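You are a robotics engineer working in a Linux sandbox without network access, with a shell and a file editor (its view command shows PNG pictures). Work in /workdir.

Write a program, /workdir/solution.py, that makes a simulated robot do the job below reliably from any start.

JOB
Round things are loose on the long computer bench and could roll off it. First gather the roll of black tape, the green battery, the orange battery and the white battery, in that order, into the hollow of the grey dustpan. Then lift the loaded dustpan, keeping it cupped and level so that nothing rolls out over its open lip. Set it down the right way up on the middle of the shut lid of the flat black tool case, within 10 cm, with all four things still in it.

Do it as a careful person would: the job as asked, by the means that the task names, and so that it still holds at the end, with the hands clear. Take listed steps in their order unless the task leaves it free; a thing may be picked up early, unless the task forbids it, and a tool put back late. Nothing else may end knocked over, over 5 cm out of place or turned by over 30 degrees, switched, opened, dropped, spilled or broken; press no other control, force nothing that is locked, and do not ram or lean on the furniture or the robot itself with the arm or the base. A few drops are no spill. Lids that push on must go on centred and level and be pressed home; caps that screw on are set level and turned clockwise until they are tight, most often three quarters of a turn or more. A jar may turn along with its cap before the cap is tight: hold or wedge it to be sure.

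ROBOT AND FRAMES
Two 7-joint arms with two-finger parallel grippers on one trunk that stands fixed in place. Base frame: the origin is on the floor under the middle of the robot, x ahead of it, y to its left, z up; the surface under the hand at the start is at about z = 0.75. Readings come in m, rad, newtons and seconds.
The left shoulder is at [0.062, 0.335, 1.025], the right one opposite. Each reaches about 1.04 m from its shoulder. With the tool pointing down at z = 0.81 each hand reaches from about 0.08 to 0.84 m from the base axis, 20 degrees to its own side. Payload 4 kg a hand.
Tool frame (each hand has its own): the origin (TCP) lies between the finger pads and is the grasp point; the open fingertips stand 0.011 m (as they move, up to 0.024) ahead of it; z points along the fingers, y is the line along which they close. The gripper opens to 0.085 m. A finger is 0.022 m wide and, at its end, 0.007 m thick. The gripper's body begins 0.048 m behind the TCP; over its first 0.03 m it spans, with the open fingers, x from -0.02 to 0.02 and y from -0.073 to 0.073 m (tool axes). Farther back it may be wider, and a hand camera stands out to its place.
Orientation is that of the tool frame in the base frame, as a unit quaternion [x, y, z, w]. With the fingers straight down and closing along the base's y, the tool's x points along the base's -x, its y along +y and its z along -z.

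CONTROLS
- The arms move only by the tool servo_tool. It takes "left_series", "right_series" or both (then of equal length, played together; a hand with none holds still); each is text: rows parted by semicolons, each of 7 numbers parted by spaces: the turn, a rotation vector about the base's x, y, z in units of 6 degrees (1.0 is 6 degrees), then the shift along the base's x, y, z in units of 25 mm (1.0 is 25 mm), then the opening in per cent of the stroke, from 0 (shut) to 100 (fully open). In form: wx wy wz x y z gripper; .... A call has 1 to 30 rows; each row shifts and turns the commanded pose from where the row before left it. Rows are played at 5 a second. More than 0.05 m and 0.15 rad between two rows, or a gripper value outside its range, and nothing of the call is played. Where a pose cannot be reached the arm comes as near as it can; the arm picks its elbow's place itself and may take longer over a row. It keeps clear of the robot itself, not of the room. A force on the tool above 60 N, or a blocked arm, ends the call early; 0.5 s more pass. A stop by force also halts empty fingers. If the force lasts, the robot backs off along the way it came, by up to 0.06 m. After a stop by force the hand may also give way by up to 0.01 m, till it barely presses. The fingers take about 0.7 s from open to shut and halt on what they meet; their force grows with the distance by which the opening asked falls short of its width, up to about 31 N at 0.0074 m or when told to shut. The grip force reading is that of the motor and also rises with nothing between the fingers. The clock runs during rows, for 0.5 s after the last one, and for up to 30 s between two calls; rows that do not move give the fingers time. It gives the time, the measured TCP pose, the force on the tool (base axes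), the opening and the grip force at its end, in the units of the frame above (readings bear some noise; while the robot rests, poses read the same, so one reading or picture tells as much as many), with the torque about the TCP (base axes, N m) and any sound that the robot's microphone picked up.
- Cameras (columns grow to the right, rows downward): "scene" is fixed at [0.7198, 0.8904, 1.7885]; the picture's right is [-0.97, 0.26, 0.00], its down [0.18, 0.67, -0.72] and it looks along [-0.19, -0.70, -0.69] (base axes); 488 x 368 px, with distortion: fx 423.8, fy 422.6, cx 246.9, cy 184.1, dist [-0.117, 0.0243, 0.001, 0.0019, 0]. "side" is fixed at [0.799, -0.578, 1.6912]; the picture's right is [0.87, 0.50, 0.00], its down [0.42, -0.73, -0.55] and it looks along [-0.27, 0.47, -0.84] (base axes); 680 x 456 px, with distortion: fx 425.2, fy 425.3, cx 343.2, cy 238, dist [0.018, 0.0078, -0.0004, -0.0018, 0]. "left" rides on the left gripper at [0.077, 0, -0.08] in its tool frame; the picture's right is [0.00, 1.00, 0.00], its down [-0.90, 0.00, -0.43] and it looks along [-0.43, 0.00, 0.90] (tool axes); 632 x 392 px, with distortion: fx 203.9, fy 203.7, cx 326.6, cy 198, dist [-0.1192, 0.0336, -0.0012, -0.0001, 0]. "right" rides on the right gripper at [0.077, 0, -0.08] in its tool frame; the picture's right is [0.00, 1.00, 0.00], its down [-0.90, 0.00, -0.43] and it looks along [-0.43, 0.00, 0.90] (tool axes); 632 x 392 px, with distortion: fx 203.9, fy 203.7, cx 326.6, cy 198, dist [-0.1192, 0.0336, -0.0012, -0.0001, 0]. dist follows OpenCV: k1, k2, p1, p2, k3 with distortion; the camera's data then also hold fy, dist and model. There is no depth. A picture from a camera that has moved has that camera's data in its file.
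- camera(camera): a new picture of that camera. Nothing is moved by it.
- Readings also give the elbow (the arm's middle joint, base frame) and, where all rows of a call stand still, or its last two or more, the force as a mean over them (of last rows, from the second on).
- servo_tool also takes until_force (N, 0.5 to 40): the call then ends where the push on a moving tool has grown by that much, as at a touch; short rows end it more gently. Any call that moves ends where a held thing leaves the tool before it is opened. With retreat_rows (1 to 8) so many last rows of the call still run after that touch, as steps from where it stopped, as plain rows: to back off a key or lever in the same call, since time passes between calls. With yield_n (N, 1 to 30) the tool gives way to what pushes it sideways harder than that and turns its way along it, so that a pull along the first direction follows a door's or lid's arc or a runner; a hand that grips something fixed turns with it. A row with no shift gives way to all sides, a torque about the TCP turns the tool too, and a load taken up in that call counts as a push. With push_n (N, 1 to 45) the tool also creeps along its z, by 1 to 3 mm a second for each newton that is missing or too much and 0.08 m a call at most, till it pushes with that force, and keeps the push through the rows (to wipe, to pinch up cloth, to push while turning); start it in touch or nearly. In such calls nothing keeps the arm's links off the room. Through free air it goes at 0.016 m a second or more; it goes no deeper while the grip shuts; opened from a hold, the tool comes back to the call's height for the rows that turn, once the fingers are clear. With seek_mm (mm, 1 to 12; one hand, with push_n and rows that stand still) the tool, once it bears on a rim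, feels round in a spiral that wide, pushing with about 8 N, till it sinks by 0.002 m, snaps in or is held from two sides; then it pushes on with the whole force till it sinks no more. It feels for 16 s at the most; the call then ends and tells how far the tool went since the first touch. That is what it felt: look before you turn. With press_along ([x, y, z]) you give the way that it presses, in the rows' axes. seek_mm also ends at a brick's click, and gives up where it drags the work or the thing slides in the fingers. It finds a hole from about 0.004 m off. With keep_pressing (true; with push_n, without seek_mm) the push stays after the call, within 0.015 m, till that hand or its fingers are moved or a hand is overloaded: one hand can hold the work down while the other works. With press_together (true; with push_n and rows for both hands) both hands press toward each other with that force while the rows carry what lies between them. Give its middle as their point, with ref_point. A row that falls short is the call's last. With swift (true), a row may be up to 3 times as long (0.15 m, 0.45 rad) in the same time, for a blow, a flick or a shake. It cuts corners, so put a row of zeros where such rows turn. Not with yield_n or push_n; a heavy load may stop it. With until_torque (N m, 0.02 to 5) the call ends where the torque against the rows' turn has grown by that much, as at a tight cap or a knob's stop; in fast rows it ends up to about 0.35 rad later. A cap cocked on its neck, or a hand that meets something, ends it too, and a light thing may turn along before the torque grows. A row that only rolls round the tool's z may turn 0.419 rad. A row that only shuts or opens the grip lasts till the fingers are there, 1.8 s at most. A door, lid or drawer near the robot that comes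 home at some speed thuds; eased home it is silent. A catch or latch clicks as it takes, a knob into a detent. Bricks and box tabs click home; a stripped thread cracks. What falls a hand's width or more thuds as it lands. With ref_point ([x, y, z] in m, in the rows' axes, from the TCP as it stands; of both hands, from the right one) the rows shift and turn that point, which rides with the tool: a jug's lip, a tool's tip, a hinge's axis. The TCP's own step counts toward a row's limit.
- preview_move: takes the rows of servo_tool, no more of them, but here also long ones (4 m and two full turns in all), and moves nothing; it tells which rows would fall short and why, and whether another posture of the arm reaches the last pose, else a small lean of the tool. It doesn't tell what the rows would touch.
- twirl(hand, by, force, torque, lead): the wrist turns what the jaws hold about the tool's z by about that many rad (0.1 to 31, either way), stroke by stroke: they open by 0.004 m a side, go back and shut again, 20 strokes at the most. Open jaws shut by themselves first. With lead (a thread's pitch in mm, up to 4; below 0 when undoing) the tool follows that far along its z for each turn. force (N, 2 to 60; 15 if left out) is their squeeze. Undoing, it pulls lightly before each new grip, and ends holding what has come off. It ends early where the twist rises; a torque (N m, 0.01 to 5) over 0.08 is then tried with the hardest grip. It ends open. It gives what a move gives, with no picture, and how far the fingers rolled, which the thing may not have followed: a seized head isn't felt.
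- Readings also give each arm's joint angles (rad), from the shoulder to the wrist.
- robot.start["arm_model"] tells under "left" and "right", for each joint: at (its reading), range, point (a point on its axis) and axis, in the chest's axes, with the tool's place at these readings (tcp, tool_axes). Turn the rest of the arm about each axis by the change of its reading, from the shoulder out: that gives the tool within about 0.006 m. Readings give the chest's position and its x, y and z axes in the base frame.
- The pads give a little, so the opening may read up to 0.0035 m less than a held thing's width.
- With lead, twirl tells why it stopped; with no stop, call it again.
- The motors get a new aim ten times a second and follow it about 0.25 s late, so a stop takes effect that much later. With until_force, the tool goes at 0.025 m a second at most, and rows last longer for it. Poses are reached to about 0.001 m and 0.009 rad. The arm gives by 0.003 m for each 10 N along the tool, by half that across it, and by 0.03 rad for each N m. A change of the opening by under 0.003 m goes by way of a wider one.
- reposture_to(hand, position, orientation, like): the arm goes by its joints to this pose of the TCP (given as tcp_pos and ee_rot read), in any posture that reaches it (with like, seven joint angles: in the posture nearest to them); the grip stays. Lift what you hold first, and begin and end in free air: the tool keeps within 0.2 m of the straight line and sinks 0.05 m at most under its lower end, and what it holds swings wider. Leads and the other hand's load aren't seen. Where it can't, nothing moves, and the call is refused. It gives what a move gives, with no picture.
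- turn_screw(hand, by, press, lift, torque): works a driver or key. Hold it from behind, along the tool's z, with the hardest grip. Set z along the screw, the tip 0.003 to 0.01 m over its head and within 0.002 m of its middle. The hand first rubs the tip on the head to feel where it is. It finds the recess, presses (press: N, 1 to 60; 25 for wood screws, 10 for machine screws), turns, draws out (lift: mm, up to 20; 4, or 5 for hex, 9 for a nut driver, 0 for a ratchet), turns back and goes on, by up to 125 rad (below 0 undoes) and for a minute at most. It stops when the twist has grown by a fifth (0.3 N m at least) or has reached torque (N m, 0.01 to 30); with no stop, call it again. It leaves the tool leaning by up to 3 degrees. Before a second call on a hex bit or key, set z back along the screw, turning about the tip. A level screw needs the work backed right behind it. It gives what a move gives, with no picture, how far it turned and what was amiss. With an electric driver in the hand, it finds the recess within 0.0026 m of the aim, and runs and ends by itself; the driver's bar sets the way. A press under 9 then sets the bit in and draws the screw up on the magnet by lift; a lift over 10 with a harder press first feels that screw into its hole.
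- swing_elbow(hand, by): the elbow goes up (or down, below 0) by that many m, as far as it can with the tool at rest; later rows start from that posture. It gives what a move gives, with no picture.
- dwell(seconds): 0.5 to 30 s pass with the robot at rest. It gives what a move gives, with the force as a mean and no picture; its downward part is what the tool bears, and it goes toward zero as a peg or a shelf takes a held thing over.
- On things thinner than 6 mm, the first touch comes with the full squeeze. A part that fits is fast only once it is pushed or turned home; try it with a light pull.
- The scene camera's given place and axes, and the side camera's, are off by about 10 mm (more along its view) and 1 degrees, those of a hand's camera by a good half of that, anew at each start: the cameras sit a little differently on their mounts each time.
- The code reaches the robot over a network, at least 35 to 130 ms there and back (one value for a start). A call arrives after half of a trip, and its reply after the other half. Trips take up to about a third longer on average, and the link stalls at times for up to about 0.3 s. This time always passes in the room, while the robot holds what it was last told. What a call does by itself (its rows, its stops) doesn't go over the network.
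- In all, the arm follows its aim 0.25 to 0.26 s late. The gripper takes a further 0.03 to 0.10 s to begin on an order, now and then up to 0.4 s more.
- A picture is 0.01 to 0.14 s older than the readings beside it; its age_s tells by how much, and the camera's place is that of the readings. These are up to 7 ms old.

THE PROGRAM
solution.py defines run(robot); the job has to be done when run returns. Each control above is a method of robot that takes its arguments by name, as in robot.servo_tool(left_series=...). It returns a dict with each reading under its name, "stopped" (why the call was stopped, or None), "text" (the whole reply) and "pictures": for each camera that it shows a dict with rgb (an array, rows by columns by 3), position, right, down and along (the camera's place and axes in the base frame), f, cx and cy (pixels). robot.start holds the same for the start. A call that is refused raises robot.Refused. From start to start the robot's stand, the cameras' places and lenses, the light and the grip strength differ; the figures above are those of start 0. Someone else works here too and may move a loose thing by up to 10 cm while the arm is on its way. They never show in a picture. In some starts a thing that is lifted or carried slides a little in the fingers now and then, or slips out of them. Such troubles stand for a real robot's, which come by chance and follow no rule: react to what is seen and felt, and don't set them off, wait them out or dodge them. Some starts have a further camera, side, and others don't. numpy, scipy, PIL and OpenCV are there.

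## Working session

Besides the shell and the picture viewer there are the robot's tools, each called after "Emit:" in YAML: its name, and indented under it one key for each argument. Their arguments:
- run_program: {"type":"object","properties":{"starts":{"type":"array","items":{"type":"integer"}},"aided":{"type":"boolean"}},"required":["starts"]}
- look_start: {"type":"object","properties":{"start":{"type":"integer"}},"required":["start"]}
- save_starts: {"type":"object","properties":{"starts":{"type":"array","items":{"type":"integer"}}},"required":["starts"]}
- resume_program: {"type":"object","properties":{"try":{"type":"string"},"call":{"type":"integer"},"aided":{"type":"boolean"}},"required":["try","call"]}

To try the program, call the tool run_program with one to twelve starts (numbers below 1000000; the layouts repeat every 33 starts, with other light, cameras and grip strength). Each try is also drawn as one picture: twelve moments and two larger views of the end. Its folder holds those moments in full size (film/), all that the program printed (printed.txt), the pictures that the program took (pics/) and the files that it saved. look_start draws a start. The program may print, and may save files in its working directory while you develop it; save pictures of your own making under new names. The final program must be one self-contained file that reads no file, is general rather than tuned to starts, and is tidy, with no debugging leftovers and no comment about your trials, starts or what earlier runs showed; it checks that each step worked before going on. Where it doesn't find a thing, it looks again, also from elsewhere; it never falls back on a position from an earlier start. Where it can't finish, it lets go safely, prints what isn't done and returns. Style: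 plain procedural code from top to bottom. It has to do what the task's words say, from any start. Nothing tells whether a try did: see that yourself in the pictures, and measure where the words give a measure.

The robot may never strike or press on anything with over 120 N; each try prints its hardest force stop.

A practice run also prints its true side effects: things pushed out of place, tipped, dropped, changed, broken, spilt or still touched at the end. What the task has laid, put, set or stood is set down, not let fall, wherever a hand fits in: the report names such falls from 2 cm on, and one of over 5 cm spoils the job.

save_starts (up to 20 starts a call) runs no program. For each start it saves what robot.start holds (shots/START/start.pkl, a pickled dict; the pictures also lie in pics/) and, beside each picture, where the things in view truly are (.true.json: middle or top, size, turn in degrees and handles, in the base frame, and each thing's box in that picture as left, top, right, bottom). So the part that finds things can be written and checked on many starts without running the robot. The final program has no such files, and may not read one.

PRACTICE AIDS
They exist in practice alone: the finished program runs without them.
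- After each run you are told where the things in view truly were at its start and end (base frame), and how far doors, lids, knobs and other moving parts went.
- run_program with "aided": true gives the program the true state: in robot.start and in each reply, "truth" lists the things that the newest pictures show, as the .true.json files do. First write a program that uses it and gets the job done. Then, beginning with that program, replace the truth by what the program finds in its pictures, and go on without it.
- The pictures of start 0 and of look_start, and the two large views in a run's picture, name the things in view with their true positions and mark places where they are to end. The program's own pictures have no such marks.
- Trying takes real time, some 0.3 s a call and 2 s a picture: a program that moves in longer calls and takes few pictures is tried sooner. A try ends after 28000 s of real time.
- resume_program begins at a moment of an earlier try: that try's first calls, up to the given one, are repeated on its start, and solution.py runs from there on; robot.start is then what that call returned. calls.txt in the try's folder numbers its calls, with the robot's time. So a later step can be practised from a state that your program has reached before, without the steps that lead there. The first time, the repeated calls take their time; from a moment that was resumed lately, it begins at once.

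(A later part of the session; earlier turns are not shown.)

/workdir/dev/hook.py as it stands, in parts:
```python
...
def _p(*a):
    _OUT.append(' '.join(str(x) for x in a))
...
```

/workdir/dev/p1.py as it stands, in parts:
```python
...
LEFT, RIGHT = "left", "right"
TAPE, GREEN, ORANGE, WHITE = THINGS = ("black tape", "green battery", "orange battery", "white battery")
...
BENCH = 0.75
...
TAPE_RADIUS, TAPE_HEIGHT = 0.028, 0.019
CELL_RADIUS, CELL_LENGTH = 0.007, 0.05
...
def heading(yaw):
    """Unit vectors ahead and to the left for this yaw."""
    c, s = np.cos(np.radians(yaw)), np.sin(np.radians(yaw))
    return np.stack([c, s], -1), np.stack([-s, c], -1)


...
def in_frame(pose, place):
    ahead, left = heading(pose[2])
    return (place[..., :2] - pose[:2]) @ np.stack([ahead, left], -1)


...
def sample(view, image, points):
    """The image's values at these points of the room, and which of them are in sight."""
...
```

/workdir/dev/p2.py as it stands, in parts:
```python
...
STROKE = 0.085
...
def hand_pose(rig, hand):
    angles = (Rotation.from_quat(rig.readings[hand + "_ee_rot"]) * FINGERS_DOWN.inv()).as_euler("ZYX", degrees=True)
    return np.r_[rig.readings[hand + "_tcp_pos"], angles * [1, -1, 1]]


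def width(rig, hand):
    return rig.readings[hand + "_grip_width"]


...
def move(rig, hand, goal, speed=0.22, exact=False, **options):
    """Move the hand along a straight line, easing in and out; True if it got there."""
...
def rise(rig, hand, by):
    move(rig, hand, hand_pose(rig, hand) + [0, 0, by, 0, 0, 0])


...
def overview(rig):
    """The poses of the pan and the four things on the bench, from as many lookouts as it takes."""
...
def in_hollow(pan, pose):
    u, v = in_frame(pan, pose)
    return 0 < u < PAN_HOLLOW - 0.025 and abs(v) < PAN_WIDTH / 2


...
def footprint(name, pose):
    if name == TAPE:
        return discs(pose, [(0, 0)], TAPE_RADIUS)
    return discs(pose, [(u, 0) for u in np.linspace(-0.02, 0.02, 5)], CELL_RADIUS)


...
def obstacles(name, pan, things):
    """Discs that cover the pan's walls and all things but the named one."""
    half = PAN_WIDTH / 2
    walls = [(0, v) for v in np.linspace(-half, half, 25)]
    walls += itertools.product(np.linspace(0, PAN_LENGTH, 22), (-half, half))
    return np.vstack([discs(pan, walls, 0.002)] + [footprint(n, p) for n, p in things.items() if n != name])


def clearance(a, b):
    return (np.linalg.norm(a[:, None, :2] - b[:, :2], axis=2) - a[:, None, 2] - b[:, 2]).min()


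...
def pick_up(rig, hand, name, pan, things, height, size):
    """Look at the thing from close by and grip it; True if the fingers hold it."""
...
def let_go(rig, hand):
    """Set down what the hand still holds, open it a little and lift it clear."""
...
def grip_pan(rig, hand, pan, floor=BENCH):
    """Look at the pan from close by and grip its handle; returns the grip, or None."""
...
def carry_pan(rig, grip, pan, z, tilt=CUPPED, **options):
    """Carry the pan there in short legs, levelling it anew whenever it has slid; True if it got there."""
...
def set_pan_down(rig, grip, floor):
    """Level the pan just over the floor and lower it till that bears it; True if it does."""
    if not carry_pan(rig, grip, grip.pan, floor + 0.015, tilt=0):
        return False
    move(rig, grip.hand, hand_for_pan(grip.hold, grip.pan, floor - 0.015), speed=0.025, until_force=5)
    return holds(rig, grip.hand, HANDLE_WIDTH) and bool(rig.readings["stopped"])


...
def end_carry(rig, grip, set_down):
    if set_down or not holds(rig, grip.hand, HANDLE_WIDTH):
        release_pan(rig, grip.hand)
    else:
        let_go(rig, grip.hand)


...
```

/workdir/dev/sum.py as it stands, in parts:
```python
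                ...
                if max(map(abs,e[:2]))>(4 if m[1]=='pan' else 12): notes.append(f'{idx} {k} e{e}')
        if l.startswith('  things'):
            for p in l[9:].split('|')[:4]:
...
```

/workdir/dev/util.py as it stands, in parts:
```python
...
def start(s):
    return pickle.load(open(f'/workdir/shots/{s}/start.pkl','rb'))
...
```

```bash
cd /workdir && grep -n "" runs/009_start21/log.txt | sed -n 28,75p | cut -c1-260; ls runs/009_start21; cat dev/mont.py
```

```text
28:PIC 11 right survey<survey<do_job<run<run<<modu pan [0.442, -0.391, 0.782] 0.0 tilt 0 [0.75, 0.814]
29:mounts {'left': array([ 0.41, -0.13,  0.21,  3.81, -0.58,  3.35]), 'right': array([-0.73,  0.46, -0.16,  3.98, -0.77,  1.28])} edge 0.33200000000000013 [0.272, 0.265, 0.787, 1.443, -0.192, 1.513, 0.508] [1.326, 0.188, 0.51, 1.864, 0.218, 0.88, -0.955]
30:69 r overview [ 0.47 -0.2   1.04  0.    8.    0.  ] True e [-0.1 -0.7  1.9 -0.  -0.2  0.1] F [0.0, 0.1, 0.3] M [-0.01, 0.02, 0.03] w 0.085  
31:PIC 12 right overview<do_job<run<run<<module> pan [0.442, -0.391, 0.782] 0.0 tilt 0 [0.75, 0.814]
32:  outline pan [ 0.397 -0.394  0.95 ] 0.64 e [ 1.  -2.7  1. ]
33:  things black 0.76 [ 0.43  -0.002  3.4  ] e[-0. -2.] | green 0.71 [  0.406  -0.168 258.   ] e[-0. -3.] | orang 0.76 [  0.521  -0.054 252.   ] e[0. 0.] | white 0.77 [  0.532  -0.165 300.   ] e[-1. -3.] |
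34:80 r pick_up [ 0.43  -0.002  0.86   0.     0.     0.   ] True e [ 0.8  0.3 -0.8  0.1 -0.1 -0.2] F [-0.2, 0.7, 0.9] M [-0.03, 0.02, 0.01] w 0.085  
35:PIC 13 right pick_up<fetch<do_job<run<run<<modu pan [0.442, -0.391, 0.782] 0.0 tilt 0 [0.75, 0.814]
36:  things black 0.82 [ 0.43  -0.002  5.6  ] e[ 0. -2.] | green 0.00 | orang 0.08 | white 0.02 |
37:82 r pick_up [ 0.43  -0.002  0.823  0.     0.     0.   ] True e [-0.9 -1.1 -0.6  0.1 -0.1 -0.2] F [-0.5, 0.4, 0.4] M [0.0, 0.03, -0.04] w 0.085  
38:85 r pick_up [ 0.43  -0.002  0.773  0.     0.     0.   ] False e [ 0.4  0.3  6.4  0.1  0.3 -0.2] F [-0.7, -0.6, 0.8] M [-0.07, 0.01, -0.03] w 0.085 STOP stopped in row 8 (right hand): the force on the tool changed by as much as was asked; the commanded pose
39:86 r let_go [ 0.43  -0.002  0.859  0.115  0.344 -0.23 ] True e [ 0.   0.2  0.1 -0.   0.1  0.7] F [0.2, 0.3, -0.5] M [0.0, 0.02, 0.03] w 0.085  
40:89 r overview [ 0.47 -0.2   1.04  0.    8.    0.  ] True e [-0.2 -0.6  0.4 -0.2 -0.1  0. ] F [-0.1, 0.2, 0.3] M [0.0, -0.02, 0.0] w 0.085  
41:PIC 14 right overview<do_job<run<run<<module> pan [0.442, -0.391, 0.782] 0.0 tilt 0 [0.75, 0.814]
42:  outline pan [ 0.397 -0.394  0.6  ] 0.65 e [ 1.  -2.7  0.6]
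43:  things black 0.84 [ 0.422 -0.072  3.15 ] e[ 0. -2.] | green 0.70 [  0.406  -0.168 258.   ] e[-0. -3.] | orang 0.75 [  0.521  -0.054 252.   ] e[0. 0.] | white 0.76 [  0.53   -0.165 300.   ] e[-3. -3.] |
44:99 r pick_up [ 0.422 -0.072  0.86   0.     0.     0.   ] True e [-0.6  0.6  0.2  0.1 -0.2 -0.5] F [-1.1, 1.1, -0.5] M [-0.04, 0.01, -0.02] w 0.085  
45:PIC 15 right pick_up<fetch<do_job<run<run<<modu pan [0.442, -0.391, 0.782] 0.0 tilt 0 [0.75, 0.814]
46:  things black 0.83 [ 0.422 -0.072 -3.75 ] e[ 0. -2.] | green 0.00 | orang 0.00 | white 0.02 |
47:102 r pick_up [ 0.422 -0.072  0.823  0.     0.     0.   ] True e [ 0.5  0.  -1.   0.1  0.2  0.2] F [1.0, -0.8, -0.3] M [-0.03, 0.05, -0.03] w 0.085  
48:105 r pick_up [ 0.422 -0.072  0.773  0.     0.     0.   ] True e [ 0.2 -0.9  0.3 -0.3  0.1  0.1] F [-0.5, -0.1, -0.4] M [0.03, -0.04, 0.01] w 0.085  
49:  fingers 0 0.0559 30.6 [0.0, 0.5, -0.6] 
50:108 r put_in_pan [ 0.422 -0.073  0.822 -0.344  0.     0.   ] True e [ 0.2  0.6 -0.  -0.  -0.1 -0.3] F [1.1, 0.4, -0.9] M [-0.02, -0.02, 0.03] w 0.0559  
51:111 r put_in_pan [ 0.545 -0.222  0.822 -0.344  0.     0.   ] True e [ 0.1 -0.2 -0.4  0.1  0.2  0.3] F [0.3, -0.1, -0.4] M [0.04, 0.02, 0.01] w 0.0559  
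52:112 r put_in_pan [ 0.545 -0.222  0.822  0.6    0.     0.   ] True e [-0.2 -0.4  0.5 -0.   0.3 -0.2] F [0.2, 0.0, -0.6] M [-0.01, -0.01, 0.01] w 0.0559  
53:115 r put_in_pan [ 0.537 -0.407  0.822  0.6    0.     0.   ] True e [-0.2 -0.4 -0.9 -0.  -0.3 -0.2] F [-0.3, -0.5, -0.3] M [0.04, 0.01, -0.01] w 0.0559  
54:116 r put_in_pan [ 0.457 -0.408  0.822  0.6    0.     0.   ] True e [ 0.3  0.9  0.2 -0.   0.   0.2] F [0.8, -0.7, -1.6] M [0.02, 0.04, 0.02] w 0.0559  
55:PIC 16 right put_in_pan<fetch<do_job<run<run<<m pan [0.442, -0.391, 0.782] 0.0 tilt 0 [0.75, 0.814]
56:  outline pan [ 0.396 -0.393  0.05 ] 0.76 e [ 0.1 -1.7  0.1]
57:118 r put_in_pan [ 0.456 -0.408  0.822  0.05   0.     0.   ] True e [ 0.2  0.2 -0.2  0.2 -0.1  0.2] F [-0.2, 0.2, -0.3] M [0.01, -0.03, 0.0] w 0.0559  
58:121 r put_in_pan [ 0.456 -0.408  0.77   0.05   0.     0.   ] False e [-0.5  0.1  6.8  0.1 -0.1  0.2] F [0.2, 0.2, -0.1] M [-0.03, -0.01, 0.02] w 0.0559 STOP stopped in row 10 (right hand): the force on the tool changed by as much as was asked; the commanded
59:  fingers 0.067 0.0677 0.1 [-0.4, 0.0, -0.8] 
60:123 r let_go [ 0.455 -0.408  0.857  0.115 -0.    -0.344] True e [ 0.9  1.   0.7  0.   0.1 -0. ] F [0.4, 1.3, -0.6] M [0.0, 0.0, -0.01] w 0.0677  
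61:126 r overview [ 0.47 -0.2   1.04  0.    8.    0.  ] True e [ 0.  -0.2 -1.  -0.2 -0.1  0.2] F [0.1, 0.4, -0.1] M [-0.03, 0.0, -0.02] w 0.0677  
62:PIC 17 right overview<do_job<run<run<<module> pan [0.442, -0.391, 0.782] 0.0 tilt 0 [0.75, 0.814]
63:  outline pan [ 0.397 -0.393  0.7  ] 0.65 e [ 1.3 -1.8  0.7]
64:  things black 0.78 [ 0.455 -0.411  1.05 ] e[ 0. -4.] | green 0.70 [  0.406  -0.166 258.   ] e[-0. -1.] | orang 0.76 [  0.521  -0.054 252.   ] e[0. 0.] | white 0.78 [  0.532  -0.165 300.   ] e[-1. -3.] |
65:138 r pick_up [ 0.406 -0.166  0.86  78.     0.     0.   ] True e [-0.1 -0.3 -0.8  0.4  0.2  0.1] F [0.6, 0.0, 0.6] M [-0.01, -0.01, 0.02] w 0.0423  
66:PIC 18 right pick_up<fetch<do_job<run<run<<modu pan [0.442, -0.391, 0.782] 0.0 tilt 0 [0.75, 0.814]
67:  things black 0.00 | green 0.74 [  0.406  -0.169 258.   ] e[ 0. -4.] | orang 0.00 | white 0.27 |
68:140 r pick_up [ 0.406 -0.169  0.826 78.     0.     0.   ] True e [-0.   0.   0.7 -0.2 -0.3 -0. ] F [0.7, 0.1, 0.2] M [-0.04, -0.02, 0.03] w 0.0423  
69:143 r pick_up [ 0.406 -0.169  0.776 78.     0.     0.   ] True e [ 0.2 -0.1 -0.1 -0.2  0.2  0.3] F [0.2, -0.5, 0.4] M [0.02, 0.01, 0.0] w 0.0423  
70:  fingers 0 0.0136 30.9 [0.5, 0.3, 0.2] 
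71:146 r put_in_pan [ 0.406 -0.169  0.825 77.82   0.     0.   ] True e [-0.8 -0.5  0.1  0.  -0.1 -0.3] F [0.3, 0.3, -0.5] M [0.0, -0.01, 0.0] w 0.0136  
72:149 r put_in_pan [ 0.545 -0.221  0.825 77.82   0.     0.   ] True e [-0.2  0.4 -0.   0.1 -0.1 -0.3] F [0.2, 0.5, -0.6] M [-0.01, 0.0, -0.02] w 0.0136  
73:153 r put_in_pan [ 0.545 -0.221  0.825  0.7    0.     0.   ] True e [-0.2 -0.  -0.5 -0.   0.1  0.5] F [0.4, 0.6, -0.1] M [0.01, 0.0, -0.03] w 0.0136  
74:157 r put_in_pan [ 0.538 -0.466  0.825  0.7    0.     0.   ] True e [ 0.7  0.5 -0.8  0.1  0.1 -0. ] F [-0.1, -0.5, 0.0] M [0.0, 0.0, -0.01] w 0.0136  
75:158 r put_in_pan [ 0.458 -0.467  0.825  0.7    0.     0.   ] True e [-0.1 -1.   0.9  0.1  0.1 -0. ] F [0.1, -0.8, 0.4] M [0.02, -0.02, 0.0] w 0.0136  
calls.txt
film
film.png
log.pkl
log.txt
pics
printed.txt
solution.py
import sys,pickle,cv2,numpy as np
def mont(ims,cols,out,size=None):
    if size is None: size=(ims[0].shape[1],ims[0].shape[0])
    ims=[cv2.resize(i,size) for i in ims]
    while len(ims)%cols: ims.append(np.zeros_like(ims[0]))
    cv2.imwrite(out,np.vstack([np.hstack(ims[i:i+cols]) for i in range(0,len(ims),cols)]))
if __name__=='__main__':
    L=pickle.load(open(sys.argv[1]+'/log.pkl','rb')); ims=[]
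    for i,l in enumerate(L):
        im=l['pic']['rgb'][:,:,::-1].copy(); cv2.putText(im,f"{i} {l['cam']} {l['tag']}",(5,20),0,0.6,(0,255,0),2); ims.append(im)
        for t in l.get('truth') or []:
            if t['name']=='dustpan' and 'centre' in t: print(i,l['tag'],t['centre'],t['tilt'],t['yaw'],t['foot_top_z'],t['handles'])
    if len(sys.argv)>2: ims=[ims[int(a)] for a in sys.argv[2:]]
    mont(ims,3,'/workdir/dev/a.png',(632,392))
```

```bash
cd /workdir && cat dev/t14.py | head -60; cat > dev/stress.py <<'EOF'

# ======== stress scenarios (development only) ========
import random as _rd
_S = dict(n={}, plan=None)
_play = play
def play(rig, hand, steps, **options):
    names = [f.name for f in _tb.extract_stack()]
    for key in list(_S['plan'] or {}):
        where, within, count = key
        if where in names and within in names and len(steps) > 3 and rig.openings[hand] == 0 and 'let_go' not in names:
            _S['n'][key] = _S['n'].get(key, 0) + 1
            if _S['n'][key] == count:
                del _S['plan'][key]
                k = _rd.randint(len(steps) // 3, 2 * len(steps) // 3); w = width(rig, hand)
                rows = [np.r_[s[:3] / 6, s[3:] / 0.025, (100 * min(w + 0.012, STROKE) / STROKE if i >= k else 0)] for i, s in enumerate(steps)]
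                rows += [np.r_[np.zeros(6), 100 * min(w + 0.012, STROKE) / STROKE], np.zeros(7)]
                _p('!!! DROP', key, 'row', k, 'of', len(steps), hand_pose(rig, hand))
                for first in range(0, len(rows), 30):
                    series = "; ".join(" ".join(f"{number:.4f}" for number in row) for row in rows[first:first + 30])
                    rig.readings = rig.robot.servo_tool(**{hand + "_series": series})
                return not rig.readings['stopped']
    return _play(rig, hand, steps, **options)
_survey2 = survey
def survey(rig):
    _survey2(rig)
    _rd.seed(int(abs(rig.robot.start['left_tcp_pos'][0]) * 1e4) + SEED)
    if 'scramble' in MODE:
        pan, things = overview(rig)
        for name in THINGS:
            height, size = (BENCH + 0.023, 2 * TAPE_RADIUS) if name == TAPE else (BENCH + 0.026, 2 * CELL_RADIUS)
            if _rd.random() < 0.5: continue
            for _ in range(1000):
                a, d = _rd.uniform(0, 360), _rd.uniform(0.05, 0.1)
                new = np.r_[things[name][:2] + d * heading(a)[0], things[name][2]]
                if clearance(footprint(name, new), obstacles(name, pan, things)) > 0.012 and new[0] > rig.edge + 0.04 and new[0] < 0.63 and new[1] < 0.06 and not in_hollow(pan, new) and in_frame(pan, new)[1] > 0.12: break
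            if pick_up(rig, RIGHT, name, pan, things, height, size):
                p = hand_pose(rig, RIGHT); yaw = np.clip(p[3] + _rd.uniform(-60, 60), -100, 150)
                rise(rig, RIGHT, 0.04); move(rig, RIGHT, (*new[:2], height + 0.04, yaw)); move(rig, RIGHT, (*new[:2], height - 0.002, yaw), speed=0.04, until_force=3)
                things[name] = np.r_[new[:2], new[2] + yaw - p[3]]
            let_go(rig, RIGHT); _p('!!! MOVED', name, things[name])
        grip = grip_pan(rig, RIGHT, pan)
        if grip is not None:
            for _ in range(1000):
                a, d = _rd.uniform(0, 360), _rd.uniform(0.04, 0.1)
                new = np.r_[pan[:2] + d * heading(a)[0], _rd.uniform(-20, 20)]
                if new[0] > pan[0] - 0.01 and new[0] < pan[0] + 0.06 and clearance(obstacles(None, new, {}), np.vstack([footprint(n, p) for n, p in things.items()])) > 0.01 and all(in_frame(new, p)[1] > 0.12 for p in things.values()): break
            else: new = pan
            ok = carry_pan(rig, grip, grip.pan, BENCH + 0.03) and carry_pan(rig, grip, new, BENCH + 0.03, until_force=5)
            end_carry(rig, grip, ok and set_pan_down(rig, grip, BENCH)); _p('!!! MOVED pan', new, ok)
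    plan = {}
    if 'small' in MODE:
        for k in _rd.sample(range(1, 24), 3): plan[('put_in_pan', 'fetch', k)] = 1
    if 'low' in MODE:
        plan[('carry_pan', 'do_job', _rd.randint(1, 6))] = 1
    if 'high' in MODE:
        plan[('carry_pan', 'place_on_case', _rd.randint(1, 6))] = 1
    _S['plan'] = plan; _p('!!! PLAN', plan)
EOF
cat > dev/build_stress.sh <<'EOF'
cd /workdir; cat dev/p1.py dev/p2.py dev/hook.py > solution.py; echo "MODE = '$1'; SEED = ${2:-0}" >> solution.py; cat dev/stress.py >> solution.py; python3 -c "import ast;ast.parse(open('solution.py').read())"
EOF
sed -i "s/        if l.startswith('  things'):/        if l.startswith('!!!'): notes.append(l)\n        if l.startswith('  things'):/" dev/sum.py
sh dev/build_stress.sh "small low"; tail -5 solution.py
```

```text
import sys,pickle,time; sys.path.insert(0,'dev')
exec(open('dev/p1.py').read()); exec(open('dev/p2.py').read())
np.set_printoptions(precision=1,suppress=True,linewidth=200)
def tpan(l):
    for t in l['truth'] or []:
        if t['name']=='dustpan' and 'centre' in t: return t
def ttilt(t):
    h=t['foot_top_z'][1]-t['foot_top_z'][0]; a=np.degrees(np.arcsin((h-0.064)/0.3415))
    return a*(1 if t['handles'][0][2]-t['centre'][2]<0.017 else -1)
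for run in sys.argv[1:]:
    L=pickle.load(open(f'runs/{run}/log.pkl','rb')); out=[]
    for i,l in enumerate(L):
        hand=l['cam']; rig=SimpleNamespace(readings=l['state']); pose=hand_pose(rig,hand)
        if l['tag'].startswith('grip_pan') and l['state'][hand+'_grip_width']<0.03:
            first=first_hold(hand); first=np.array([first[0],pose[2]-BENCH,pose[4]])
            grip=SimpleNamespace(hand=hand,pose=pose,first=first,hold=first,view=make_view(l['pic'],l['mount']))
        elif l['tag'].startswith('track'):
            look=lambda rig,hand: make_view(l['pic'],l['mount'])
            t0=time.time(); ok=track_hold(rig,grip); t=tpan(l); d=(grip.hold-grip.first)*[1e3,1e3,1]
            tl=pose[4]-ttilt(t)-grip.first[2]
            if not ok or abs(d).max()>1.5 or DEBUG['track']<0.65 or abs(tl)>1: print(run,i,hand,ok,d,round(DEBUG['track'],2),'true lean',round(tl,1),'tilt',round(ttilt(t),1),round(time.time()-t0,1),flush=True)
    # moved things
    first={}
    for i,l in enumerate(L):
        for t in l['truth'] or []:
            if 'centre' in t:
                c=np.array(t['centre']); p=first.setdefault(t['name'],c)
                if np.linalg.norm(c-p)>0.008:
                    if not l['tag'].startswith(('put_in','track')) and not (t['name'] in('dustpan','insulating tape') or 'cell' in t['name']) or (l['tag'].startswith(('survey','pick','grip','find')) or i==12): print(run,i,l['tag'][:8],t['name'],'moved',(c-p)*1e3)
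                    first[t['name']]=c
    if 'low' in MODE:
        plan[('carry_pan', 'do_job', _rd.randint(1, 6))] = 1
    if 'high' in MODE:
        plan[('carry_pan', 'place_on_case', _rd.randint(1, 6))] = 1
    _S['plan'] = plan; _p('!!! PLAN', plan)
```

Emit:
run_program:
  starts: [28,29,30,31,32,33]
  aided: true

```text
start 28: the program ran to its end; ended at 418 s after 176 calls; force stops 0; side effects: none; picture: runs/010_start28/film.png
truly, at the start (base frame, m): insulating tape middle [0.43, 0.05, 0.759], turned -90.0 degrees; dustpan top [0.48, -0.341, 0.755], turned 0.0 degrees; green cell middle [0.406, -0.115, 0.757], turned -10.0 degrees; orange cell middle [0.521, -0.004, 0.757], turned -20.0 degrees; white cell middle [0.533, -0.112, 0.757], turned 30.0 degrees; dustpan middle [0.442, -0.341, 0.782], turned 0.0 degrees; tool case lid middle [0.792, 0.365, 0.811], turned to -0.0 degrees (shut 0.0, open 100.0); monitor middle [0.781, -0.352, 0.942], turned -95.0 degrees; cable plug middle [0.457, 0.158, 0.754], turned -55.0 degrees; thin data cable middle [0.531, 0.228, 0.752]; black meter probe middle [0.695, -0.204, 0.757], turned 145.0 degrees; red test lead middle [0.678, -0.077, 0.757]; strap buckle middle [0.642, 0.238, 0.757], turned -66.0 degrees; monitor cord middle [0.86, -0.31, 0.864]
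truly, at the end (base frame, m): insulating tape middle [0.509, 0.073, 0.768], turned -96.0 degrees; dustpan top [0.533, 0.09, 0.761], turned 0.0 degrees; green cell middle [0.507, -0.02, 0.762], turned -92.0 degrees; orange cell middle [0.594, -0.022, 0.763], turned 91.0 degrees; white cell middle [0.549, 0.106, 0.767], turned -85.0 degrees; dustpan middle [0.495, 0.09, 0.787], turned 0.0 degrees; tool case lid middle [0.792, 0.365, 0.811], turned to -0.0 degrees (shut 0.0, open 100.0); cable plug middle [0.473, 0.197, 0.754], turned -62.0 degrees; thin data cable middle [0.533, 0.232, 0.752]; mouse middle [0.482, 0.451, 0.768], turned -78.0 degrees; strap buckle middle [0.664, 0.24, 0.757], turned -89.0 degrees; red meter probe middle [0.689, 0.111, 0.757], turned 116.0 degrees; mouse cord middle [0.623, 0.489, 0.753]; blue card reader middle [0.78, 0.228, 0.77], turned -87.0 degrees; power bank middle [0.786, 0.143, 0.762], turned -85.0 degrees; black tool case middle [0.779, 0.364, 0.771], turned -87.0 degrees
truly, parts that move: tool case lid turns from 0 (shut) to 100 (open) degrees: -0 at the start, -0 to -0 on the way, -0 at the end; near yellow multimeter dial dial turns from 0 (shut) to 120 (open) degrees: 0 at the start, 0 to 0 on the way, 0 at the end; monitor power button slides from 0 (shut) to 3 (open) mm: -0 at the start, -0 to -0 on the way, -0 at the end; far yellow multimeter dial dial turns from 0 (shut) to 120 (open) degrees: 0 at the start, 0 to 0 on the way, 0 at the end
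Stopped: could not find the dustpan.
Not done: the dustpan is not on the middle of the tool case.

start 29: the program ran to its end; ended at 383 s after 187 calls; force stops 0; side effects: none; picture: runs/010_start29/film.png
truly, at the start (base frame, m): insulating tape middle [0.43, 0.05, 0.759], turned -90.0 degrees; dustpan top [0.48, -0.341, 0.755], turned 0.0 degrees; green cell middle [0.406, -0.115, 0.757], turned -10.0 degrees; orange cell middle [0.521, -0.004, 0.757], turned -20.0 degrees; white cell middle [0.533, -0.112, 0.757], turned 30.0 degrees; dustpan middle [0.442, -0.341, 0.782], turned 0.0 degrees; tool case lid middle [0.792, 0.365, 0.811], turned to -0.0 degrees (shut 0.0, open 100.0); monitor middle [0.781, -0.352, 0.942], turned -95.0 degrees; cable plug middle [0.457, 0.158, 0.754], turned -55.0 degrees; thin data cable middle [0.531, 0.228, 0.752]; red meter probe middle [0.679, 0.094, 0.757], turned 125.0 degrees; black meter probe middle [0.695, -0.204, 0.757], turned 145.0 degrees; strap buckle middle [0.642, 0.238, 0.757], turned -66.0 degrees
truly, at the end (base frame, m): insulating tape middle [0.767, 0.337, 0.841], turned -91.0 degrees; dustpan top [0.791, 0.359, 0.833], turned 0.0 degrees; green cell middle [0.846, 0.344, 0.839], turned -89.0 degrees; orange cell middle [0.771, 0.428, 0.839], turned -89.0 degrees; white cell middle [0.766, 0.383, 0.839], turned -87.0 degrees; dustpan middle [0.753, 0.359, 0.86], turned 0.0 degrees; tool case lid middle [0.792, 0.365, 0.811], turned to -0.0 degrees (shut 0.0, open 100.0); black tool case middle [0.779, 0.364, 0.771], turned -87.0 degrees; strap buckle middle [0.642, 0.238, 0.757], turned -66.0 degrees; blue card reader middle [0.78, 0.228, 0.77], turned -87.0 degrees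; mouse cord middle [0.623, 0.489, 0.753]; thin data cable middle [0.531, 0.228, 0.752]; mouse middle [0.482, 0.451, 0.768], turned -78.0 degrees; power bank middle [0.786, 0.143, 0.762], turned -85.0 degrees; red meter probe middle [0.679, 0.094, 0.757], turned 125.0 degrees; rear black meter probe middle [0.883, 0.156, 0.757], turned 89.0 degrees
truly, parts that move: tool case lid turns from 0 (shut) to 100 (open) degrees: -0 at the start, -0 to -0 on the way, -0 at the end; near yellow multimeter dial dial turns from 0 (shut) to 120 (open) degrees: 0 at the start, 0 to 0 on the way, 0 at the end; monitor power button slides from 0 (shut) to 3 (open) mm: -0 at the start, -0 to -0 on the way, -0 at the end; far yellow multimeter dial dial turns from 0 (shut) to 120 (open) degrees: 0 at the start, 0 to 0 on the way, 0 at the end
Done: the dustpan stands on the tool case with all four things in it.

start 30: the program ran to its end; ended at 413 s after 202 calls; force stops 0; side effects: none; picture: runs/010_start30/film.png
truly, at the start (base frame, m): insulating tape middle [0.43, 0.05, 0.759], turned -90.0 degrees; dustpan top [0.48, -0.34, 0.755], turned 0.0 degrees; green cell middle [0.406, -0.115, 0.757], turned -10.0 degrees; orange cell middle [0.521, -0.004, 0.757], turned -20.0 degrees; white cell middle [0.533, -0.112, 0.757], turned 30.0 degrees; dustpan middle [0.442, -0.341, 0.782], turned 0.0 degrees; tool case lid middle [0.792, 0.365, 0.811], turned to -0.0 degrees (shut 0.0, open 100.0); cable plug middle [0.456, 0.158, 0.754], turned -55.0 degrees; thin data cable middle [0.531, 0.228, 0.752]; red meter probe middle [0.679, 0.094, 0.757], turned 125.0 degrees; strap buckle middle [0.642, 0.238, 0.757], turned -66.0 degrees; monitor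 middle [0.781, -0.352, 0.942], turned -95.0 degrees; red test lead middle [0.678, -0.077, 0.757]
truly, at the end (base frame, m): insulating tape middle [0.767, 0.342, 0.841], turned -90.0 degrees; dustpan top [0.792, 0.357, 0.833], turned 0.0 degrees; green cell middle [0.771, 0.288, 0.839], turned 95.0 degrees; orange cell middle [0.771, 0.435, 0.839], turned -91.0 degrees; white cell middle [0.789, 0.404, 0.839], turned -90.0 degrees; dustpan middle [0.755, 0.357, 0.86], turned 0.0 degrees; tool case lid middle [0.792, 0.365, 0.811], turned to -0.0 degrees (shut 0.0, open 100.0); black tool case middle [0.779, 0.364, 0.771], turned -87.0 degrees; strap buckle middle [0.642, 0.238, 0.757], turned -66.0 degrees; blue card reader middle [0.78, 0.228, 0.77], turned -87.0 degrees; mouse cord middle [0.623, 0.489, 0.753]; thin data cable middle [0.531, 0.228, 0.752]; mouse middle [0.482, 0.451, 0.768], turned -78.0 degrees; power bank middle [0.786, 0.144, 0.762], turned -85.0 degrees; red meter probe middle [0.679, 0.094, 0.757], turned 125.0 degrees; rear black meter probe middle [0.883, 0.156, 0.757], turned 89.0 degrees
truly, parts that move: tool case lid turns from 0 (shut) to 100 (open) degrees: -0 at the start, -0 to -0 on the way, -0 at the end; near yellow multimeter dial dial turns from 0 (shut) to 120 (open) degrees: 0 at the start, 0 to 0 on the way, 0 at the end; monitor power button slides from 0 (shut) to 3 (open) mm: -0 at the start, -0 to -0 on the way, -0 at the end; far yellow multimeter dial dial turns from 0 (shut) to 120 (open) degrees: 0 at the start, 0 to 0 on the way, 0 at the end
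Done: the dustpan stands on the tool case with all four things in it.

start 31: the program ran to its end; ended at 413 s after 194 calls; force stops 0; side effects: none; picture: runs/010_start31/film.png
truly, at the start (base frame, m): insulating tape middle [0.43, 0.05, 0.759], turned -90.0 degrees; dustpan top [0.48, -0.341, 0.755], turned 0.0 degrees; green cell middle [0.406, -0.115, 0.757], turned -10.0 degrees; orange cell middle [0.521, -0.004, 0.757], turned -20.0 degrees; white cell middle [0.533, -0.112, 0.757], turned 30.0 degrees; dustpan middle [0.442, -0.341, 0.782], turned 0.0 degrees; tool case lid middle [0.792, 0.365, 0.811], turned to -0.0 degrees (shut 0.0, open 100.0); monitor middle [0.781, -0.352, 0.942], turned -95.0 degrees; cable plug middle [0.457, 0.158, 0.754], turned -55.0 degrees; thin data cable middle [0.531, 0.228, 0.752]; black meter probe middle [0.695, -0.204, 0.757], turned 145.0 degrees; red meter probe middle [0.679, 0.094, 0.757], turned 125.0 degrees; strap buckle middle [0.642, 0.238, 0.757], turned -66.0 degrees; red test lead middle [0.678, -0.077, 0.757]; monitor cord middle [0.86, -0.31, 0.864]; far yellow multimeter dial dial middle [0.805, -0.142, 0.793], turned to 0.0 degrees (shut 0.0, open 120.0)
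truly, at the end (base frame, m): insulating tape middle [0.769, 0.343, 0.841], turned -95.0 degrees; dustpan top [0.793, 0.36, 0.833], turned 0.0 degrees; green cell middle [0.815, 0.256, 0.839], turned -101.0 degrees; orange cell middle [0.769, 0.469, 0.839], turned 76.0 degrees; white cell middle [0.772, 0.415, 0.839], turned 91.0 degrees; dustpan middle [0.756, 0.36, 0.86], turned 0.0 degrees; tool case lid middle [0.792, 0.365, 0.811], turned to -0.0 degrees (shut 0.0, open 100.0); black tool case middle [0.779, 0.364, 0.771], turned -87.0 degrees; strap buckle middle [0.642, 0.238, 0.757], turned -66.0 degrees; blue card reader middle [0.78, 0.228, 0.77], turned -87.0 degrees; mouse cord middle [0.623, 0.489, 0.753]; thin data cable middle [0.531, 0.228, 0.752]; mouse middle [0.482, 0.451, 0.768], turned -78.0 degrees; power bank middle [0.786, 0.143, 0.762], turned -85.0 degrees; red meter probe middle [0.679, 0.094, 0.757], turned 125.0 degrees; rear black meter probe middle [0.883, 0.156, 0.757], turned 89.0 degrees
truly, parts that move: tool case lid turns from 0 (shut) to 100 (open) degrees: -0 at the start, -0 to -0 on the way, -0 at the end; far yellow multimeter dial dial turns from 0 (shut) to 120 (open) degrees: 0 at the start, 0 to 0 on the way, 0 at the end; near yellow multimeter dial dial turns from 0 (shut) to 120 (open) degrees: 0 at the start, 0 to 0 on the way, 0 at the end; monitor power button slides from 0 (shut) to 3 (open) mm: -0 at the start, -0 to -0 on the way, -0 at the end
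Done: the dustpan stands on the tool case with all four things in it.

start 32: the program ran to its end; ended at 793 s after 311 calls; force stops 0; side effects: usb end was pushed out of place; picture: runs/010_start32/film.png
truly, at the start (base frame, m): insulating tape middle [0.43, 0.05, 0.759], turned -90.0 degrees; dustpan top [0.48, -0.34, 0.755], turned 0.0 degrees; green cell middle [0.406, -0.115, 0.757], turned -10.0 degrees; orange cell middle [0.521, -0.004, 0.757], turned -20.0 degrees; white cell middle [0.533, -0.112, 0.757], turned 30.0 degrees; dustpan middle [0.442, -0.341, 0.782], turned 0.0 degrees; tool case lid middle [0.792, 0.365, 0.811], turned to -0.0 degrees (shut 0.0, open 100.0); cable plug middle [0.456, 0.158, 0.754], turned -55.0 degrees; thin data cable middle [0.531, 0.228, 0.752]; red meter probe middle [0.679, 0.094, 0.757], turned 125.0 degrees; strap buckle middle [0.642, 0.238, 0.757], turned -66.0 degrees; red test lead middle [0.678, -0.077, 0.757]; monitor middle [0.781, -0.352, 0.942], turned -95.0 degrees; near yellow multimeter dial dial middle [0.792, -0.022, 0.793], turned to 0.0 degrees (shut 0.0, open 120.0); power bank middle [0.786, 0.144, 0.762], turned -85.0 degrees; rear black test lead middle [0.802, 0.052, 0.765]
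truly, at the end (base frame, m): insulating tape middle [0.765, 0.342, 0.841], turned -91.0 degrees; dustpan top [0.788, 0.358, 0.833], turned 0.0 degrees; green cell middle [0.776, 0.246, 0.839], turned 87.0 degrees; orange cell middle [0.762, 0.392, 0.839], turned -88.0 degrees; white cell middle [0.761, 0.378, 0.839], turned 92.0 degrees; dustpan middle [0.75, 0.358, 0.86], turned 0.0 degrees; tool case lid middle [0.792, 0.365, 0.811], turned to -0.0 degrees (shut 0.0, open 100.0); black tool case middle [0.779, 0.364, 0.771], turned -87.0 degrees; strap buckle middle [0.639, 0.266, 0.757], turned -74.0 degrees; blue card reader middle [0.78, 0.228, 0.77], turned -87.0 degrees; mouse cord middle [0.623, 0.489, 0.753]; thin data cable middle [0.534, 0.233, 0.752]; mouse middle [0.482, 0.451, 0.768], turned -78.0 degrees; power bank middle [0.786, 0.144, 0.762], turned -85.0 degrees; cable plug middle [0.481, 0.212, 0.754], turned -70.0 degrees; red meter probe middle [0.703, 0.098, 0.757], turned 108.0 degrees
truly, parts that move: tool case lid turns from 0 (shut) to 100 (open) degrees: -0 at the start, -0 to -0 on the way, -0 at the end; near yellow multimeter dial dial turns from 0 (shut) to 120 (open) degrees: 0 at the start, 0 to 0 on the way, 0 at the end; monitor power button slides from 0 (shut) to 3 (open) mm: -0 at the start, -0 to -0 on the way, -0 at the end; far yellow multimeter dial dial turns from 0 (shut) to 120 (open) degrees: 0 at the start, 0 to 0 on the way, 0 at the end
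Done: the dustpan stands on the tool case with all four things in it.

start 33: the program ran to its end; ended at 403 s after 202 calls; force stops 0; side effects: none; picture: runs/010_start33/film.png
truly, at the start (base frame, m): insulating tape middle [0.43, 0.0, 0.759], turned -90.0 degrees; dustpan top [0.48, -0.391, 0.755], turned 0.0 degrees; green cell middle [0.406, -0.165, 0.757], turned -10.0 degrees; orange cell middle [0.521, -0.054, 0.757], turned -20.0 degrees; white cell middle [0.533, -0.162, 0.757], turned 30.0 degrees; dustpan middle [0.442, -0.391, 0.782], turned 0.0 degrees; tool case lid middle [0.792, 0.315, 0.811], turned to -0.0 degrees (shut 0.0, open 100.0); cable plug middle [0.457, 0.108, 0.754], turned -55.0 degrees; monitor middle [0.781, -0.402, 0.942], turned -95.0 degrees; thin data cable middle [0.531, 0.178, 0.752]; strap buckle middle [0.642, 0.188, 0.757], turned -66.0 degrees; red meter probe middle [0.679, 0.044, 0.757], turned 125.0 degrees
truly, at the end (base frame, m): insulating tape middle [0.765, 0.295, 0.841], turned -90.0 degrees; dustpan top [0.791, 0.311, 0.833], turned 0.0 degrees; green cell middle [0.768, 0.254, 0.839], turned 91.0 degrees; orange cell middle [0.763, 0.396, 0.839], turned -92.0 degrees; white cell middle [0.767, 0.369, 0.839], turned 89.0 degrees; dustpan middle [0.753, 0.311, 0.86], turned 0.0 degrees; tool case lid middle [0.792, 0.315, 0.811], turned to -0.0 degrees (shut 0.0, open 100.0); black tool case middle [0.779, 0.314, 0.771], turned -87.0 degrees; strap buckle middle [0.642, 0.188, 0.757], turned -66.0 degrees; blue card reader middle [0.78, 0.178, 0.77], turned -87.0 degrees; mouse cord middle [0.623, 0.439, 0.753]; thin data cable middle [0.531, 0.178, 0.752]; mouse middle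 [0.482, 0.401, 0.768], turned -78.0 degrees; power bank middle [0.786, 0.093, 0.762], turned -85.0 degrees; red meter probe middle [0.673, 0.046, 0.757], turned 121.0 degrees; rear black meter probe middle [0.883, 0.106, 0.757], turned 89.0 degrees
truly, parts that move: tool case lid turns from 0 (shut) to 100 (open) degrees: -0 at the start, -0 to -0 on the way, -0 at the end; near yellow multimeter dial dial turns from 0 (shut) to 120 (open) degrees: 0 at the start, 0 to 0 on the way, 0 at the end; monitor power button slides from 0 (shut) to 3 (open) mm: -0 at the start, -0 to -0 on the way, -0 at the end; far yellow multimeter dial dial turns from 0 (shut) to 120 (open) degrees: 0 at the start, 0 to 0 on the way, 0 at the end
Done: the dustpan stands on the tool case with all four things in it.
```

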